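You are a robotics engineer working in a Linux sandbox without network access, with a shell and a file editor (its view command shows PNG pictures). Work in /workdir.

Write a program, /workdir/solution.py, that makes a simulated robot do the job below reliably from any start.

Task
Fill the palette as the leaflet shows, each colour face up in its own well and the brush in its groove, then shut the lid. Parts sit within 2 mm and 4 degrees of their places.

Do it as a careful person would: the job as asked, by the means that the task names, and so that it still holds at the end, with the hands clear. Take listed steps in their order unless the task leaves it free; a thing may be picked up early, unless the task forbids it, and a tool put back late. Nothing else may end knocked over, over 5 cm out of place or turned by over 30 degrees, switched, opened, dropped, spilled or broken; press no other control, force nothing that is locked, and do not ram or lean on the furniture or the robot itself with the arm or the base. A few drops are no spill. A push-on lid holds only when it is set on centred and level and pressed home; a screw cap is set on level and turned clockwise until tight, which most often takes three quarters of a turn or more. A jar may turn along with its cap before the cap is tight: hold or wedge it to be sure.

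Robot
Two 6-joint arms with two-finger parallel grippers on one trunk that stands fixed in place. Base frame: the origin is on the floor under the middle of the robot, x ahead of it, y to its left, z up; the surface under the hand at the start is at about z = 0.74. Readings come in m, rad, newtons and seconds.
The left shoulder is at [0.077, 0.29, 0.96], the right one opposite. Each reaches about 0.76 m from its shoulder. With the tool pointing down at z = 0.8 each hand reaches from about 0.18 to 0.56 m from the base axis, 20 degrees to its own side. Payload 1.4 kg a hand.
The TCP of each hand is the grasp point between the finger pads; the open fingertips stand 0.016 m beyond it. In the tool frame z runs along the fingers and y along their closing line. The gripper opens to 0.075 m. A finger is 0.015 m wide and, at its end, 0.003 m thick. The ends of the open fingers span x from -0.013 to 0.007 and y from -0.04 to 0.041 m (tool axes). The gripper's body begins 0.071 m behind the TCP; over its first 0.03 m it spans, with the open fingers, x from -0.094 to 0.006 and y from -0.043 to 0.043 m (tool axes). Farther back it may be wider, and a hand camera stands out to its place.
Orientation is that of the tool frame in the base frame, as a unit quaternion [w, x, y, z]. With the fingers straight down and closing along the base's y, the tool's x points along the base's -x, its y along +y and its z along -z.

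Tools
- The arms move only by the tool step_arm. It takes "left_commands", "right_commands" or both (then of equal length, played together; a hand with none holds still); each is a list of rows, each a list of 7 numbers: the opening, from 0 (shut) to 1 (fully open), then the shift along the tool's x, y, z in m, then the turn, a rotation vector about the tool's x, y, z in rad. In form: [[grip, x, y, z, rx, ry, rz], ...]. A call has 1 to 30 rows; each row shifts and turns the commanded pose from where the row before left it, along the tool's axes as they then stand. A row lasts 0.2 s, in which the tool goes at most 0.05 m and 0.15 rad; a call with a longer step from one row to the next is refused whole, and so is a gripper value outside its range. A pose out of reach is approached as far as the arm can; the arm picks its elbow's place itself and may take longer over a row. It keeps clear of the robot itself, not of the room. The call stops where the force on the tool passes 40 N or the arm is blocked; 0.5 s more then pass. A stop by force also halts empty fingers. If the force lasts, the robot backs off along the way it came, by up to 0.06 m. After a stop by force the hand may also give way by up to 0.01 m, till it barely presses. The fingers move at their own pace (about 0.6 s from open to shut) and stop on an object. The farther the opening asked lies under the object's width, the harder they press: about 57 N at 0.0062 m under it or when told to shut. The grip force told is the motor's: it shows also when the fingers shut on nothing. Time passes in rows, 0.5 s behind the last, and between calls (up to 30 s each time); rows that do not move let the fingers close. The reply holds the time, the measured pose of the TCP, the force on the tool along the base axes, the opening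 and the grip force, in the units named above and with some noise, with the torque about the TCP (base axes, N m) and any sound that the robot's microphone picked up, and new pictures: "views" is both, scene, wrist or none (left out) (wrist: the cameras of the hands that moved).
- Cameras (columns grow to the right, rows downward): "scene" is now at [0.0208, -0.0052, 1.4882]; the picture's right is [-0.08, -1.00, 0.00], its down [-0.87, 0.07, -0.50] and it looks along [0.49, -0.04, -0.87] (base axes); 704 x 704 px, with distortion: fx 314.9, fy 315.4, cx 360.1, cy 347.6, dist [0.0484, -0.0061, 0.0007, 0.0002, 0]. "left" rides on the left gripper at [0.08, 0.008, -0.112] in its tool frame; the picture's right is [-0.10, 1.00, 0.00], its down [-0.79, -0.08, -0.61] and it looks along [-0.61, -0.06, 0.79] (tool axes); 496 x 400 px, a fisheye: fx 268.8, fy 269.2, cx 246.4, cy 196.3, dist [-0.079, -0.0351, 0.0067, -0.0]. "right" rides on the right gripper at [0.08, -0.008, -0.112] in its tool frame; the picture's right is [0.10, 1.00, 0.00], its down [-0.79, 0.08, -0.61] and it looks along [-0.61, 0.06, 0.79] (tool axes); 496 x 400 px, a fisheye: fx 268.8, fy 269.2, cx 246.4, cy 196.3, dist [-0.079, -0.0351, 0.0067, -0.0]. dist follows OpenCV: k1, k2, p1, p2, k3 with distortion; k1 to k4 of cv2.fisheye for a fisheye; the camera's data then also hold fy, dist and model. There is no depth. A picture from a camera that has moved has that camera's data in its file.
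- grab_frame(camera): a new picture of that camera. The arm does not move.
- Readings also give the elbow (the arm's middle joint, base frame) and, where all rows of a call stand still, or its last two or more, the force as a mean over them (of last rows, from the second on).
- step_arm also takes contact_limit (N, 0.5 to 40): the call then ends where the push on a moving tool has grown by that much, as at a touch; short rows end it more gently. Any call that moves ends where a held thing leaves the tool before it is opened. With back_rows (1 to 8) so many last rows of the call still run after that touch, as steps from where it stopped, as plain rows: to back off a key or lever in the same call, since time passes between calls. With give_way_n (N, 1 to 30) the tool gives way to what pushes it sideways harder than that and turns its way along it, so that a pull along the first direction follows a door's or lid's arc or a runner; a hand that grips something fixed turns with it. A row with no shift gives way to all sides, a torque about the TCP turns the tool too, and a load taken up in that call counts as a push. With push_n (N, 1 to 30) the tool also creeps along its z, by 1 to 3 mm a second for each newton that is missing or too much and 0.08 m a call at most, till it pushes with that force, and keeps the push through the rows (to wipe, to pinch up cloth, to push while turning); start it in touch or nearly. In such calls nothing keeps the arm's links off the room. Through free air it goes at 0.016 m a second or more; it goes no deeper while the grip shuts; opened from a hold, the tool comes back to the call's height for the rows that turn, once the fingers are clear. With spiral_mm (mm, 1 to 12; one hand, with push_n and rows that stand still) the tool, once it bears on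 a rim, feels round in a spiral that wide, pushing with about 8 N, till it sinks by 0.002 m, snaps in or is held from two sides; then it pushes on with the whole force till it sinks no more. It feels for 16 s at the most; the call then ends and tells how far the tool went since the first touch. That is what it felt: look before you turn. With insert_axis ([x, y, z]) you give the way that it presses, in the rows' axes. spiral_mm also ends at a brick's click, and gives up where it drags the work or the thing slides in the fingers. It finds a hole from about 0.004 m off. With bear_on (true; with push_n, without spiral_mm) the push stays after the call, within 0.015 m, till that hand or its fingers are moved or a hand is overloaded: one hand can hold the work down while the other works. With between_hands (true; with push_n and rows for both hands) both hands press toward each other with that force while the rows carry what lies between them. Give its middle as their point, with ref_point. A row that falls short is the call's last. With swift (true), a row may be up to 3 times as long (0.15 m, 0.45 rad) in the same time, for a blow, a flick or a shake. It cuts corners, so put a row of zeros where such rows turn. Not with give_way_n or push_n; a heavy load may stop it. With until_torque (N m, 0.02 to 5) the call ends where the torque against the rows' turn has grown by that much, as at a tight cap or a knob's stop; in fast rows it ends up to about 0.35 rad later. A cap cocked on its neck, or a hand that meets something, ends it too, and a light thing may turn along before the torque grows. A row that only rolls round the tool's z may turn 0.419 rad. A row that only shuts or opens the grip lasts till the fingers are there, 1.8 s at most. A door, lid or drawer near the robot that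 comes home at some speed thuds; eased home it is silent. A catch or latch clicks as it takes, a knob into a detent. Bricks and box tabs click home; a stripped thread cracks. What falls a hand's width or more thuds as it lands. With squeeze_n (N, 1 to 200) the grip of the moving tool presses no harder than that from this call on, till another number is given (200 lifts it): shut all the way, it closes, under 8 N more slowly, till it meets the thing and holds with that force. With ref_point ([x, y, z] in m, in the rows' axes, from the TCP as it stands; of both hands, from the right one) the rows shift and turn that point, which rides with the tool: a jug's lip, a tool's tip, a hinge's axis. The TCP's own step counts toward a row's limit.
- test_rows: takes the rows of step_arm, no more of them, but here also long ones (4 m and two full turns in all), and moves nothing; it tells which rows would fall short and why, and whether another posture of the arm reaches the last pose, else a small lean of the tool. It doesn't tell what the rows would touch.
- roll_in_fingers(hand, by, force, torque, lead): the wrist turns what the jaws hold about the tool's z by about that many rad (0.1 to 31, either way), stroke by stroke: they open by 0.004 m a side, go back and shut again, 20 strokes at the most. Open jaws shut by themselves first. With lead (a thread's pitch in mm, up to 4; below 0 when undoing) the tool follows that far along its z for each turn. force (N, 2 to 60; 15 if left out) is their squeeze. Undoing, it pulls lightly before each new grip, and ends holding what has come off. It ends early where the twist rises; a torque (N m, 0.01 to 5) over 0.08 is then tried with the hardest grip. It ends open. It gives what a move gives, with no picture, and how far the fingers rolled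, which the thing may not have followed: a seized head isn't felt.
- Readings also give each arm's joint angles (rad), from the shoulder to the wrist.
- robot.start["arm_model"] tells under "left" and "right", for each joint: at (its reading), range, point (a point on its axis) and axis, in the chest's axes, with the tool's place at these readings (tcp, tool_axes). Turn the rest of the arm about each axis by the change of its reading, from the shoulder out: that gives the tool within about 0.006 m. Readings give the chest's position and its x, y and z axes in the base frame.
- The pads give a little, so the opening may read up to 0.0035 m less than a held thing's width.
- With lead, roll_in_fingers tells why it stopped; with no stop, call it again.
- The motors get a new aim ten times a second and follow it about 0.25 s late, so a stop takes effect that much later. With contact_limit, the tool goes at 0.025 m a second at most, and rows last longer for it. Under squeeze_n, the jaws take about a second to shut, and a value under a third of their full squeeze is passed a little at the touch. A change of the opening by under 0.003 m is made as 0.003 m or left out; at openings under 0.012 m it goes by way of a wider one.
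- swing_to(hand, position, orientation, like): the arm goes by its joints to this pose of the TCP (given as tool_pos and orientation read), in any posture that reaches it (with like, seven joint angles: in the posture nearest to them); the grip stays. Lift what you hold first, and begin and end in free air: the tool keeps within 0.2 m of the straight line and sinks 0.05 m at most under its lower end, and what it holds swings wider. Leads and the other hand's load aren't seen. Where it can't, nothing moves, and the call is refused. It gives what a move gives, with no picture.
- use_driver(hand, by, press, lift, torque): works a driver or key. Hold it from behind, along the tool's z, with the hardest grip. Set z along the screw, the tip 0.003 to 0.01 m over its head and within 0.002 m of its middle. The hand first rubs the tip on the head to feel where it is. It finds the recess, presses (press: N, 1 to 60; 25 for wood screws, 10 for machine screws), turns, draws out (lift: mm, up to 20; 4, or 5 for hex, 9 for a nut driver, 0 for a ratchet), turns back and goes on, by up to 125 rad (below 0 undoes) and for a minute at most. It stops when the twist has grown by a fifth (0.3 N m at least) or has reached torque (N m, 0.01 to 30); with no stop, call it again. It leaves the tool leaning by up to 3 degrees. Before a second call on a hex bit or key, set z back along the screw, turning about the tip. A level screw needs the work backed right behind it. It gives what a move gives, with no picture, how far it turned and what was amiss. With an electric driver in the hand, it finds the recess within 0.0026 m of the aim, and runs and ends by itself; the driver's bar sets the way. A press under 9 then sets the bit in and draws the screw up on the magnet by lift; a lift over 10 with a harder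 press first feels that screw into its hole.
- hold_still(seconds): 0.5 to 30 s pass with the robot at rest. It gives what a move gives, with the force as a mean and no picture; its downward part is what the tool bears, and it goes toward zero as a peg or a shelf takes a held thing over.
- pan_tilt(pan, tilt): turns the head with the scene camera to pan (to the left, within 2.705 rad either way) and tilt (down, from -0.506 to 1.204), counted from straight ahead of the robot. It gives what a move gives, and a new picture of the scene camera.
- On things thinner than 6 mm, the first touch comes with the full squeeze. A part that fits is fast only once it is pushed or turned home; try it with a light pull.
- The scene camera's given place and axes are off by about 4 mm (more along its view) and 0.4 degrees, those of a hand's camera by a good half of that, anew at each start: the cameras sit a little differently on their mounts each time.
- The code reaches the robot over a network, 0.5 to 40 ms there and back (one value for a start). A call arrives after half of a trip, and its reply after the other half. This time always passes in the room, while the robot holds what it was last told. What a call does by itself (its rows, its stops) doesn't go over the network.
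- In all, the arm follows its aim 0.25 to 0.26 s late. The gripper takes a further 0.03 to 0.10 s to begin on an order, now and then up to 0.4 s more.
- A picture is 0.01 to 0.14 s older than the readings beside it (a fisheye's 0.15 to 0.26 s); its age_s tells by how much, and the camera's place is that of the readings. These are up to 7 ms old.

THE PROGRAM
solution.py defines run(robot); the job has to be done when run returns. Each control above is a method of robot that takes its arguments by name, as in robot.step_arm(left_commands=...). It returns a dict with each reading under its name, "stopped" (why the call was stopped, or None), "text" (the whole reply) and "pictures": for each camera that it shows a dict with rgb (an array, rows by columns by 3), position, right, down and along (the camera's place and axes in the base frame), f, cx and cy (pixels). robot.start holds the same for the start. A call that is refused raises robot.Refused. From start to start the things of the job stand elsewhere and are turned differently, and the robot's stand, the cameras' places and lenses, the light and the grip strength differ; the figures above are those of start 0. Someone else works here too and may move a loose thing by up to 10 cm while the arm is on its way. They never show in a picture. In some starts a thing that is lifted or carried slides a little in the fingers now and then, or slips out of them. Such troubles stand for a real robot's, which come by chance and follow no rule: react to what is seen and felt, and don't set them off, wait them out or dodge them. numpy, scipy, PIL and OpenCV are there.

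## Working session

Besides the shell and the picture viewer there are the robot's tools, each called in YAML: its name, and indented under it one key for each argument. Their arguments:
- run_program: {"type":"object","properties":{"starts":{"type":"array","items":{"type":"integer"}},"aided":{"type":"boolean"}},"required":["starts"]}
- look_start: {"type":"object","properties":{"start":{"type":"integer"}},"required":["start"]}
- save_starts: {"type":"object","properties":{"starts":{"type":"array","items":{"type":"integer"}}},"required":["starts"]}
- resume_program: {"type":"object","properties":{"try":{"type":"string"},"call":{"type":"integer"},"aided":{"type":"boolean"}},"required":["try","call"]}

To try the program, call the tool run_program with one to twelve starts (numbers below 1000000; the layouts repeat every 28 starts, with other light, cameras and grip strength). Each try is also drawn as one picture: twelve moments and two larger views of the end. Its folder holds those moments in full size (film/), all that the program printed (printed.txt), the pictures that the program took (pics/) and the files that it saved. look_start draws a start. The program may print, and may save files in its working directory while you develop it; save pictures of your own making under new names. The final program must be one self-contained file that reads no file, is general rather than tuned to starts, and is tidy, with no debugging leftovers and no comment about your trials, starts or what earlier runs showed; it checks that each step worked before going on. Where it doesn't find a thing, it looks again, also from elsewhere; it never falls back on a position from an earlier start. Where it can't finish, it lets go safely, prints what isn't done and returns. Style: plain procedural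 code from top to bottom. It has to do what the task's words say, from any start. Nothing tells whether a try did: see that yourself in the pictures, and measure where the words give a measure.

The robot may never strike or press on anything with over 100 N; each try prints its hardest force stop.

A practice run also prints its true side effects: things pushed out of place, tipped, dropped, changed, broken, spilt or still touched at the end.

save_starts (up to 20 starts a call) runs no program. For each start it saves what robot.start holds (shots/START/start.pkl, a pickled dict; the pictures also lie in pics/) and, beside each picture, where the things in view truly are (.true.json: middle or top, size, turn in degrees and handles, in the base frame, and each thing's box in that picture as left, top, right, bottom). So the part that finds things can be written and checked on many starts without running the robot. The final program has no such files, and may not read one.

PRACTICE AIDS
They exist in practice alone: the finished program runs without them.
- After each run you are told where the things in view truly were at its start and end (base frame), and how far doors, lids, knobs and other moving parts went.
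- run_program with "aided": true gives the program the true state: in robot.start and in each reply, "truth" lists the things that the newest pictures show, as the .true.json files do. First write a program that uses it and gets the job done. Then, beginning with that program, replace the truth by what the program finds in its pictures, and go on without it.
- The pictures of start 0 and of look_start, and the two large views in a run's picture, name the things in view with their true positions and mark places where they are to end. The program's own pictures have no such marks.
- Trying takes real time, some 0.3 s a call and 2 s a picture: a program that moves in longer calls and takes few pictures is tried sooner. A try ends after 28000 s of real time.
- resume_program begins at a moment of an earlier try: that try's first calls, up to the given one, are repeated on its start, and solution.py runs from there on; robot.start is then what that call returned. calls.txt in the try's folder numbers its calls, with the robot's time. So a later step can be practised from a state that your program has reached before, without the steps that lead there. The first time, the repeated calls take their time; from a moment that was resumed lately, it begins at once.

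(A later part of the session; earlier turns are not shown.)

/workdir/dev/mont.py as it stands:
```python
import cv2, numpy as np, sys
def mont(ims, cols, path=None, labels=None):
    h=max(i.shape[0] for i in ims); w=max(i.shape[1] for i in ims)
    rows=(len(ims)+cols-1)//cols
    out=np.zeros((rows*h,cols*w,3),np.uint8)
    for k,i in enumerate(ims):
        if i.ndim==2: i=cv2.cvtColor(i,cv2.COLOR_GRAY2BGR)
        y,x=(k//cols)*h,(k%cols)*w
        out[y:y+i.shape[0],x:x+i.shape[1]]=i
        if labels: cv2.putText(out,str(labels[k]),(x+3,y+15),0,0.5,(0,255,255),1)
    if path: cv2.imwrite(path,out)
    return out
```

```bash
cd /workdir; cat src/b_see.py
```

```text
# ---------------------------------------------------------------- cameras

def given_camera(picture):
    axes = np.array([picture["right"], picture["down"], picture["along"]], float).T
    u, _, v = np.linalg.svd(axes)
    return frame(picture["position"], u @ v)


def project(view, points):
    """The pixels at which the view shows these points of the base frame."""
    lens = view.picture
    k = lens["dist"]
    x, y, z = carry(inverse(view.camera), points).T
    if lens.get("model") == "fisheye":
        radius = np.hypot(x, y) + 1e-12
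        angle = np.minimum(np.arctan2(radius, z), 1.3)
        scale = angle * np.polyval([k[3], k[2], k[1], k[0], 1], angle ** 2) / radius
        u, v = x * scale, y * scale
    else:
        x, y = x / np.maximum(z, 0.05), y / np.maximum(z, 0.05)
        r2 = np.minimum(x * x + y * y, 4.0)
        scale = np.polyval([k[4], k[1], k[0], 1], r2)
        u = x * scale + 2 * k[2] * x * y + k[3] * (r2 + 2 * x * x)
        v = y * scale + 2 * k[3] * x * y + k[2] * (r2 + 2 * y * y)
    return np.c_[lens["f"] * u + lens["cx"], lens.get("fy", lens["f"]) * v + lens["cy"]]


def sample(image, pixels):
    pixels = pixels.astype(np.float32)
    return cv2.remap(image, pixels[..., 0], pixels[..., 1], cv2.INTER_LINEAR)


def top_view(view, middle, half, pitch):
    """The picture laid onto the level plane through middle: columns along x, rows along y."""
    xs = middle[0] + np.arange(-half[0], half[0], pitch)
    ys = middle[1] + np.arange(-half[1], half[1], pitch)
    pixels = project(view, box_points(xs, ys, [middle[2]])).reshape(len(ys), len(xs), 2)
    return sample(view.rgb, pixels), (sample(view.free, pixels) > 0.99).astype(np.float32), xs, ys


def table_white(view):
    """The table's colour in this view, taken as the middling hue of its bright part."""
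    top, seen, _, _ = top_view(view, (0.42, 0.0, TABLE_Z), (0.24, 0.5), 0.005)
    colours = top[seen > 0]
    level = colours.mean(1)
    plain = np.ptp(colours, axis=1) < 0.35 * level
    bright = plain & (level >= np.percentile(level[plain], 45))
    unclipped = bright & (colours.max(1) < 250)
    use = unclipped if unclipped.sum() > 0.1 * bright.sum() else bright
    return np.median(colours[use] / level[use, None], 0) * np.median(level[bright])


def head_view(picture):
    rgb = picture["rgb"].astype(np.float32)
    view = SimpleNamespace(picture=picture, camera=given_camera(picture), rgb=rgb,
                           free=np.ones(rgb.shape[:2], np.float32), near=False)
    view.rgb = rgb / table_white(view).astype(np.float32)
    return view


def blank_out(free, view, points, margin):
    """Mark what a convex body with these corners hides."""
    hull = cv2.convexHull(np.round(project(view, points) * 8).astype(np.int32))
    cv2.fillConvexPoly(free, hull, 0, shift=3)
    cv2.polylines(free, [hull], True, 0, 2 * margin, shift=3)


def finger_thickness(back):
    return np.interp(back, [0, 0.02, 0.034, 0.08], [0.0022, 0.006, 0.0105, 0.028])


def finger_rear(back):
    return np.interp(back, [0, 0.02, 0.07, 0.08], [TIP_BACK, -0.0205, -0.075, -0.075])


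def finger_points(opening, side, backs):
    """Corners of a finger's sections, so far back from its end, in the tool frame."""
    return np.vstack([box_points([TIP_FRONT, finger_rear(back)],
                                 side * (opening / 2 + np.array([0, finger_thickness(back)])),
                                 [TIP_END - back]) for back in backs])


def hand_view(hand, picture):
    """A hand camera's picture, placed by its calibrated mount, with the gripper masked."""
    tool, opening = hand.reading, hand.opening
    rgb = picture["rgb"].astype(np.float32) / hand.white
    view = SimpleNamespace(picture=picture, camera=tool @ hand.mount, tool=tool, rgb=rgb,
                           opening=opening, near=True)
    rows, columns = np.indices(rgb.shape[:2])
    in_lens = np.hypot(columns - picture["cx"], rows - picture["cy"]) < 0.86 * picture["f"]
    view.free = in_lens.astype(np.float32)
    for side in (-1, 1):
        for backs in ((0, 0.02), (0.02, 0.034), (0.034, 0.055, 0.08)):
            blank_out(view.free, view, carry(tool, finger_points(opening, side, backs)), 1)
    body = box_points([-0.094, 0.008], np.linspace(-0.07, 0.07, 5), [-0.064, -0.13])
    blank_out(view.free, view, carry(tool, body), 2)
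    return view


def body_points(shape):
    rim = outline(shape, shape.half)[0] if shape is ROUND else box_points(
        [-shape.half[0], shape.half[0]], [-shape.half[1], shape.half[1]], [0])
    top = shape.height if shape is BRUSH else 0.0
    return np.vstack([rim + UP * top, rim - UP * shape.height])


# ---------------------------------------------------------------- finding things roughly

def hue_and_saturation(rgb):
    rgb = np.asarray(rgb, np.float32)
    a = rgb[..., 0] - (rgb[..., 1] + rgb[..., 2]) / 2
    b = 0.866 * (rgb[..., 1] - rgb[..., 2])
    return np.degrees(np.arctan2(b, a)), np.hypot(a, b) / (rgb.mean(-1) + 0.02)


def likeness(view, rgb, part):
    """From 0 to 1, how much each pixel looks like the part's colour."""
    hue, saturation = hue_and_saturation(rgb)
    own_hue, own_saturation = hue_and_saturation(part.colour)
    level = rgb.mean(-1) / np.mean(part.colour)
    if part.name == "cream":
        warm = (rgb[..., 0] - rgb[..., 2]) / (rgb.mean(-1) + 0.02)
        fits = np.interp(level, [0.55, 0.9], [0, 1]) * np.interp(warm, [-0.03, 0.08], [0.6, 1])
        if view.near:
            fits = np.maximum(0.7 * fits, np.interp(level, [0.25, 0.45], [0, 1]) * np.interp(warm, [0.04, 0.1], [0, 1]))
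        return fits * np.interp(saturation, [0.3, 0.4], [1, 0])
    fits = np.interp(abs(wrap(hue - own_hue, 360)), [10, 19], [1, 0])
    fits *= np.interp(saturation / own_saturation, [0.35, 0.6, 1.9, 2.5], [0, 1, 1, 0])
    if view.near:
        return fits * np.interp(level * saturation / own_saturation, [0.15, 0.55], [0, 1])
    return fits * np.interp(level, [0.5, 0.7, 1.35, 1.7], [0.15, 1, 1, 0])


def stencil_grid(radius, pitch, yaw):
    steps = np.arange(-int(radius / pitch) - 1, int(radius / pitch) + 2) * pitch
    x, y = np.meshgrid(steps, steps)
    return x * np.cos(yaw) + y * np.sin(yaw), y * np.cos(yaw) - x * np.sin(yaw)


def slide(image, stencil):
    return cv2.filter2D(image.astype(np.float32), -1, stencil.astype(np.float32),
                        borderType=cv2.BORDER_CONSTANT)


def seen_mean(image, seen, area, least):
    """The image's mean over what is seen of the sliding area; it fades where less than the share least is."""
    return slide(image, area) / np.maximum(slide(seen, area), least * area.sum())


def framed(top, seen, face, x, y):
    """From 0 to 1, how clearly an even oblong is brighter than its rim on all four sides."""
    level = np.log(top.mean(-1) + 0.05) * seen
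    core = covers(OBLONG, np.subtract(face, 0.003), x, y)
    inside = seen_mean(level, seen, core, 0.01)
    spread = np.sqrt(np.maximum(seen_mean(level ** 2, seen, core, 0.01) - inside ** 2, 0))
    sides = [(sign * across > face[axis]) & (sign * across < face[axis] + 0.005) & (abs(along) < face[1 - axis])
             for axis, (across, along) in enumerate(((x, y), (y, x))) for sign in (-1, 1)]
    steps = np.maximum([inside * seen_mean(seen, seen, side, 0.3) - seen_mean(level, seen, side, 0.3)
                        for side in sides], 0)
    step = np.sqrt(steps.min(0) * steps.mean(0))
    return step / (step + 0.01 + 10 * spread)


def stands_out(top, seen, part, x, y):
    """From 0 to 1, how clearly a round face has more of the part's colour than its ground on every side."""
    strength = np.maximum(top @ colour_signal(part), 0) * seen
    outside, sector = np.hypot(x, y) - ROUND.face[0], np.floor(np.arctan2(y, x) / np.radians(60)) % 6
    inside = seen_mean(strength, seen, outside < -0.001, 0.6)
    ground = [seen_mean(strength, seen, (abs(outside - 0.005) < 0.003) & (sector == k), 0.3) for k in range(6)]
    return np.interp(np.max(ground, 0) / (inside + 1e-3), [0.65, 0.95], [1, 0])


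def spot_part(view, part, middle, half, yaws, doubt):
    """Best match of the part's shape and colour near middle, less doubt(x, y), as (score, pose)."""
    shape = part.shape
    pitch = 0.0015 if view.near else 0.002
    border = shape.half[0] + 0.01
    top, seen, xs, ys = top_view(view, middle, np.add(half, border), pitch)
    like = likeness(view, top, part) * seen
    outside = (abs(xs - middle[0]) > half[0]) | (abs(ys - middle[1]) > half[1])[:, None]
    handicap = outside + doubt(*np.meshgrid(xs, ys))
    best = (0.0, None)
    for yaw in ([0.0] if shape is ROUND else yaws):
        x, y = stencil_grid(np.hypot(*shape.face) + 0.012, pitch, yaw)
        around = covers(shape, np.add(shape.face, 0.008), x, y)
        around &= ~covers(shape, np.add(shape.face, 0.002), x, y)
        inside = seen_mean(like, seen, covers(shape, np.subtract(shape.face, 0.001), x, y), 0.6)
        ground = seen_mean(like, seen, around, 0.3)
        if shape is ROUND:  # The ground may be of its own hue, but duller.
            ground *= 1 - stands_out(top, seen, part, x, y)
        score = inside - ground
        if part.name == "cream":  # On a white ground only its outline may show.
            score = np.maximum(score, np.minimum(2 * inside, 1) * framed(top, seen, shape.face, x, y))
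        score = cv2.GaussianBlur(score, (0, 0), 0.7) - handicap
        row, column = np.unravel_index(score.argmax(), score.shape)
        if score[row, column] > best[0]:
            best = (score[row, column], flat_frame(xs[column], ys[row], middle[2], yaw))
    return best


def spot_case(view, parts, middle, half, yaws, free=None):
    """Best correlation with a drawing of the case as it should be now, as (score, pose)."""
    pitch = 0.003
    masked = SimpleNamespace(**{**vars(view), "free": view.free if free is None else free})
    top, seen, xs, ys = top_view(masked, middle, np.add(half, 0.13), pitch)
    top = cv2.split(top * seen[..., None])
    squares = sum(channel ** 2 for channel in top)
    allowed = (abs(xs - middle[0]) <= half[0]) & (abs(ys - middle[1]) <= half[1])[:, None]
    best = (0.0, None)
    for yaw in yaws:
        x, y = stencil_grid(np.hypot(*CASE_HALF), pitch, yaw)
        area = covers(OBLONG, CASE_HALF, x, y)
        drawing = np.ones(x.shape + (3,)) * CASE_COLOUR
        for part in parts:
            dx, dy = x - part.well[0], y - part.well[1]
            drawing[covers(part.shape, part.shape.well, dx, dy)] = WELL_COLOUR
            if part.placed:
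                drawing[covers(part.shape, part.shape.face, dx, dy)] = part.colour
            if part.loose:
                area &= ~covers(part.shape, np.add(part.shape.well, 0.004), dx, dy)
        drawing = cv2.split(cv2.GaussianBlur(drawing, (0, 0), 0.7) * area[..., None])
        count = np.maximum(slide(seen, area), 1)
        shared = 0
        spread_top = slide(squares, area)
        spread_drawing = slide(seen, sum(channel ** 2 for channel in drawing))
        for real, drawn in zip(top, drawing):
            sum_real, sum_drawn = slide(real, area), slide(seen, drawn)
            shared = shared + slide(real, drawn) - sum_real * sum_drawn / count
            spread_top -= sum_real ** 2 / count
            spread_drawing -= sum_drawn ** 2 / count
        score = shared / np.sqrt(np.maximum(spread_top, 1) * np.maximum(spread_drawing, 1))
        score *= allowed * np.minimum(count / (0.45 * area.sum()), 1)
        row, column = np.unravel_index(score.argmax(), score.shape)
        if score[row, column] > best[0]:
            best = (score[row, column], flat_frame(xs[column], ys[row], middle[2], yaw))
    return best


def free_spots(view, case, part):
    """Bare places on the table on which the part stands out, the best first, and their costs."""
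    top, _, xs, ys = top_view(view, (0.38, 0, TABLE_Z), (0.19, 0.38), 0.004)
    top = cv2.medianBlur(top, 5)
    size = int(2 * (part.shape.half[0] + 0.025) / 0.004)
    window = cv2.getStructuringElement(cv2.MORPH_ELLIPSE, (size, size))
    busy = (cv2.dilate(top, window) - cv2.erode(top, window)).max(-1)
    x, y = np.meshgrid(xs, ys)
    costs = 12 * busy + 3 * likeness(SimpleNamespace(near=True), top, part) + 0.3 * hue_and_saturation(top)[1]
    costs += 100 * np.maximum(0.06 + part.shape.half[0] - off_case(case, np.stack([x, y, 0 * x], -1)), 0)
    costs += 100 * np.maximum(abs(x - 0.34) - 0.055, 0) + (y / 0.2) ** 2
    spots, costs = np.c_[x[::4, ::4].ravel(), y[::4, ::4].ravel()], costs[::4, ::4].ravel()
    best = np.argsort(costs)[:70]
    return spots[best], costs[best]


def clutter(view, part, tools, width):
    """For each pose of the tool, how much the ground under its open fingers differs from the rest."""
    def colours(points):
        return sample(view.rgb, project(view, points)[None])[0]

    ring = outline(part.shape, np.add(part.shape.half, 0.01))[0]
    ground = np.median(colours(carry(part.pose, ring)), 0)
    outward = width / 2 + np.array([0.006, 0.008, 0.010, 0.012])
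    feet = box_points([-0.005, 0.002, 0.009], np.r_[-outward, outward], [TIP[2]])
    under = colours(np.vstack([carry(tool, feet) for tool in tools])).reshape(len(tools), -1, 3)
    return np.clip(abs(under - ground).max(-1) / ground.mean() - 0.08, 0, 0.25).mean(1)


# ---------------------------------------------------------------- fitting outlines

def edge_set(points, normals, signal, free, weight=1.0, vote=1.0):
    """Outline points at which the colour, weighed by signal, falls along the normals.

    Without a signal, any change of colour counts. The points pull at a fit with their
    weight, and count with their vote when it is judged.
    """
    return SimpleNamespace(points=points, normals=normals, signal=signal, free=free, weight=weight, vote=vote)


def find_edges(view, pose, edges, reach):
    """Look across each outline point for the steepest step.

    Gives the points that the view shows, with the step's pixel, direction and weight.
    """
    points = carry(pose, edges.points)
    normals = edges.normals @ pose[:3, :3].T
    at = project(view, points)
    facing = np.where(abs(edges.normals[:, 2:]) < 1e-6, pose[:3, 2], points - view.camera[:3, 3])
    tangent = unit(project(view, points + 1e-4 * unit(np.cross(facing, normals))) - at)
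    across = np.c_[tangent[:, 1], -tangent[:, 0]]
    across *= np.sign(((project(view, points + 1e-4 * normals) - at) * across).sum(1))[:, None]
    steps = np.arange(-reach - 1, reach + 1.01, 0.25)
    line = at[:, None] + steps[:, None] * across[:, None]
    profile = sum(sample(view.rgb, line + side * tangent[:, None]) for side in (-0.7, 0, 0.7)) / 3
    if edges.signal is None:
        fall = np.linalg.norm(np.sqrt(profile[:, :-6]) - np.sqrt(profile[:, 6:]), axis=2)
    else:
        fall = (profile[:, :-6] - profile[:, 6:]) @ edges.signal
    open_line = sample(edges.free, line)[:, 3:-3] > 0.5
    fall = fall * open_line
    steps = steps[3:-3]
    index = np.arange(len(at))
    peak = np.clip(fall.argmax(1), 1, len(steps) - 2)
    before, top, after = (fall[index, peak + shift] for shift in (-1, 0, 1))
    fine = np.clip(0.5 * (before - after) / np.minimum(before - 2 * top + after, -1e-9), -1, 1)
    found = at + (steps[peak] + 0.25 * fine)[:, None] * across
    shown = open_line[:, abs(steps) <= 1].all(1)
    if not shown.any():
        return edges.points[shown], found[shown], across[shown], top[shown]
    strong = np.clip(top / max(np.percentile(top[shown], 75), 0.03) * 2 - 0.4, 0, 1)
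    strong *= (top >= before) & (top >= after)
    return edges.points[shown], found[shown], across[shown], (strong * edges.weight)[shown]


def fit_pose(view, pose, edge_sets, reaches, slack, near=0.8):
    """Move pose until its outlines lie on the picture's edges, as (pose, share that are near).

    edge_sets(pose) lists the outlines. slack is the doubt of the first pose: shifts
    along and turns about its own axes.
    """
    first, stiffness, share = pose, 1 / np.square(slack), 0.0
    for reach in reaches:
        sets = edge_sets(pose)
        found = [find_edges(view, pose, edges, reach) for edges in sets]
        votes = np.repeat([edges.vote for edges in sets], [len(shown) for shown, *_ in found])
        points, pixels, across, strength = (np.concatenate(column) for column in zip(*found))
        if np.count_nonzero(strength) < 8:
            return pose, 0.0
        for scale in np.array([0.5, 0.3, 0.2, 0.2]) * reach:
            at = project(view, carry(pose, points))
            miss = ((pixels - at) * across).sum(1)
            slope = np.array([((project(view, carry(pose, points + 1e-5 * axis)) - at) * across).sum(1)
                              for axis in np.eye(3)]).T / 1e-5
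            slope = np.c_[slope, np.cross(points, slope)]
            weight = strength / (1 + (miss / scale) ** 2) ** 2 / (0.5 * reach) ** 2 / 0.3
            moved = inverse(first) @ pose
            moved = np.r_[moved[:3, 3], Rotation.from_matrix(moved[:3, :3]).as_rotvec()]
            step = np.linalg.solve(slope.T @ (slope * weight[:, None]) + np.diag(stiffness),
                                   slope.T @ (miss * weight) - stiffness * moved)
            pose = pose @ frame(step[:3], turn(step[3:]))
        share = np.average((abs(miss) < near) & (strength > 0), weights=votes)
    return pose, share


def colour_signal(part):
    """Weights of red, green and blue that tell the part's face from all greys."""
    if part.name == "cream":
        return np.array([0.8, 0.3, -1.0])
    return unit(np.array(part.colour) - np.mean(part.colour))


def part_edges(view, part, pose, free, weight=1.0, by_colour=True):
    """The part's outlines in its own frame."""
    shape = part.shape
    if shape is not BRUSH:
        signal = colour_signal(part) if by_colour else None
        return [edge_set(*outline(shape, shape.face, 0.0015), signal, free, weight)]
    eye = carry(inverse(pose), view.camera[:3, 3])
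    toward = unit(eye * [0, 1, 1])
    beside = np.cross([1, 0, 0], toward)
    radius, reach = shape.face[1], shape.face[0]
    along = np.outer(np.arange(-reach + 0.004, reach - 0.003, 0.002), [1, 0, 0])
    sets = [edge_set(along + side * radius * beside, np.tile(side * beside, (len(along), 1)),
                     colour_signal(part), free, weight) for side in (-1, 1)]
    arc = radius * np.array([np.cos(a) * toward + np.sin(a) * beside for a in np.linspace(-0.5, 0.5, 5)])
    for end in (-1, 1):
        sets.append(edge_set(arc + [end * reach, 0, 0], np.tile([end, 0.0, 0.0], (len(arc), 1)),
                             (0.1, -0.7, 0.9), free, 4 * weight))
    return sets


def loose_slack(shape, sway=0.05):
    """The doubt of a lying part's pose, whose tilt is good within sway."""
    return np.array([0.02, 0.02, 0.02, 1e-4 if shape is BRUSH else sway, sway, 1e-4 if shape is ROUND else 0.3])


def held_slack(part, grasp):
    """The doubt of a held part's pose: it can only slide along the flat jaws and swing between them."""
    swing = 0.006 if part.name == "cream" else 0.05  # Its outline is too faint to tell its tilt.
    across = bool(grasp.turn)
    return np.r_[np.roll([0.005, 0.0005], across), 0.005, np.roll([0.005, swing], across), 0.005]


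def fit_part(view, part, pose, reaches, slack, by_colour=True):
    return fit_pose(view, pose, lambda now: part_edges(view, part, now, view.free, 1.0, by_colour), reaches, slack)


def fit_case(view, parts, pose, reaches, free=None):
    """Fit the empty wells, the case's rim and, less trusted, the pans that are in."""
    free = view.free if free is None else free

    def edge_sets(now):
        beside_parts, sets = free.copy(), []
        for part in parts:
            if part.placed or part.loose:
                seat = seat_of(part)
                blank_out(beside_parts, view, carry(now @ seat, body_points(part.shape)), 1 + 3 * part.loose)
            if part.placed and part.shape is not BRUSH:
                for edges in part_edges(view, part, now @ seat, free, 0.1):
                    edges.points = carry(seat, edges.points)
                    sets.append(edges)
        for part in parts:
            if not (part.placed or part.loose):
                points, normals = outline(part.shape, part.shape.well)
                sets.append(edge_set(points + [*part.well, 0], normals, (-0.4, -0.3, -0.3), beside_parts))
        rim = outline(OBLONG, CASE_HALF, 0.005)
        return sets + [edge_set(*rim, (0.7, -0.1, 0.2), beside_parts, 0.4, 0.3)]

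    return fit_pose(view, pose, edge_sets, reaches, (0.02, 0.02, 0.02, 0.1, 0.1, 0.3), near=1.5)


def finger_edges(view):
    """The outlines of the fingers' ends as their camera sees them, in the tool frame."""
    eye = carry(inverse(view.tool), view.camera[:3, 3])
    backs = np.arange(0.002, 0.034, 0.001)
    thickness = np.polyval([253.6, -10.04, 0.288, 0.0022], backs)
    rear = np.polyval([8.9, -1, TIP_BACK], backs[:18])
    sets = []
    for side in (-1, 1):
        inner = side * view.opening / 2
        for line, outward, weight in (
                ((TIP_FRONT, inner + side * thickness, TIP_END - backs), (0, side, 0), 0.5),
                ((rear, inner, TIP_END - backs[:18]), (0, -side, 0), 1),
                ((TIP_FRONT, inner + side * np.array([0.0008, 0.0011, 0.0014]), TIP_END), (0, 0, 1), 4)):
            points = np.stack(np.broadcast_arrays(*line), 1)
            normals = unit(np.cross(np.gradient(points, axis=0), points - eye))
            normals *= np.sign(normals @ outward)[:, None]
            sets.append(edge_set(points, normals, (-0.4, -0.3, -0.3), np.ones_like(view.free), weight))
    return sets


def fit_mount(view):
    """Where the camera truly sits on the gripper, as (mount, share of the outline that fits)."""
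    dark = SimpleNamespace(**{**vars(view), "rgb": np.log(view.rgb + 0.25)})
    edges, slack = finger_edges(view), (0.01, 0.01, 0.01, 0.001, 0.001, 0.001)
    fits = [fit_pose(dark, view.tool, lambda _: edges, (*first, 5, 3, 2, 1.5, 1.5), slack, near=1.2)
            for first in ((7,), (12, 8), (20, 12, 8))]
    tool, share = max(fits, key=lambda fit: fit[1])
    return inverse(tool) @ view.camera, share
```

```bash
cd /workdir; cat dev/show.py; python dev/show.py runs/050_start265 "[13,14,15,16]" 2
```

```text
import pickle,json,time,sys,glob
sys.path.insert(0,'/workdir/dev')
from mont import mont
exec('\n'.join(open(f).read() for f in sorted(glob.glob('/workdir/src/*.py'))))
np.set_printoptions(suppress=True,linewidth=200)
def parts_(): return {n:SimpleNamespace(name=n,shape=v[0],well=v[1],colour=v[2],placed=False,loose=False,pose=None,failed=[],missed=[],lookouts=[],set_downs=0) for n,v in LEAFLET.items()}
def load(run):
    L=pickle.load(open(glob.glob(f'/workdir/runs/{run}*/log.pkl')[0],'rb')); return L
def getview(L,n):
    e=[e for e in L if e['kind']=='view' and e['n']==n][0]; p=dict(e['picture']); p['rgb']=cv2.imdecode(p['rgb'],1)
    if e['hand']=='scene': return head_view(p)
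    return hand_view(SimpleNamespace(mount=e['mount'],reading=e['reading'] if 'reading' in e else given_camera(p)@inverse(e['given_mount']),opening=e['op'],white=e['white']),p)
def draw(L,n,zoom=2,crop=None,over=True):
    v=getview(L,n); im=cv2.resize(v.picture['rgb'][...,::-1],None,fx=zoom,fy=zoom,interpolation=cv2.INTER_CUBIC); P=parts_()
    def dots(pts,c):
        for u in project(v,pts):
            if np.abs(u).max()<3000: cv2.circle(im,tuple(np.round(((u+.5)*zoom-.5)*8).astype(int)),6,c,-1,shift=3)
    if over:
      for e in L:
        if e.get('n')==n and e['kind']=='case':
            for p in P.values(): dots(carry(e['pose'],outline(p.shape,p.shape.well)[0]+[*p.well,0]),(0,255,0))
            dots(carry(e['pose'],outline(OBLONG,CASE_HALF,.005)[0]),(0,255,0))
        if e.get('n')==n and e['kind']=='part':
            s=P[e['name']].shape; dots(carry(e['pose'],outline(s,s.face)[0]),(255,255,0))
    if crop:
        c=project(v,carry(v.tool,[TIP]))[0]; x,y=int((c[0]-crop[0])*zoom),int((c[1]-crop[1])*zoom); im=im[max(y,0):y+2*crop[1]*zoom,max(x,0):x+2*crop[0]*zoom]
    return im
if __name__=='__main__':
    L=load(sys.argv[1]); ns=eval(sys.argv[2]); z=int(sys.argv[3]) if len(sys.argv)>3 else 1; crop=eval(sys.argv[4]) if len(sys.argv)>4 else None
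    ims=[draw(L,n,z,crop,len(sys.argv)<6) for n in ns]
    mont(ims,min(len(ims),max(1,2000//ims[0].shape[1])),'/workdir/view/a.png',list(ns))
  File "/workdir/dev/show.py", line 29, in <module>
    L=load(sys.argv[1]); ns=eval(sys.argv[2]); z=int(sys.argv[3]) if len(sys.argv)>3 else 1; crop=eval(sys.argv[4]) if len(sys.argv)>4 else None
  File "/workdir/dev/show.py", line 8, in load
    L=pickle.load(open(glob.glob(f'/workdir/runs/{run}*/log.pkl')[0],'rb')); return L
                       ~~~~~~~~~~~~~~~~~~~~~~~~~~~~~~~~~~~~~~~~~~^^^
IndexError: list index out of range
```

```bash
cd /workdir; python dev/show.py 050 "[14,15,16,17]" 2; grep pushed runs/050*/dev.txt
```

```text
#16 pushed (-15.1 0.5 -2.4|1 -1 3) (-15.1 0.5 -3.2|2 -1 6) (-14.3 0.5 -1.9|2 -1 6) (-12.9 1.0 -0.6|1 -2 6) (-10.4 1.2 -0.8|1 -3 6) (-9.0 0.9 -0.2|1 -4 6) (-7.2 -0.6 0.5|2 -3 6) (-4.9 -0.1 0.9|1 -3 5) (-2.7 0.9 -0.2|1 -4 6) (-0.6 0.1 1.4|1 -4 4) (2.3 -0.7 0.1|0 -3 5) TRUTH [-2. -2.  2.] tilt 15
```

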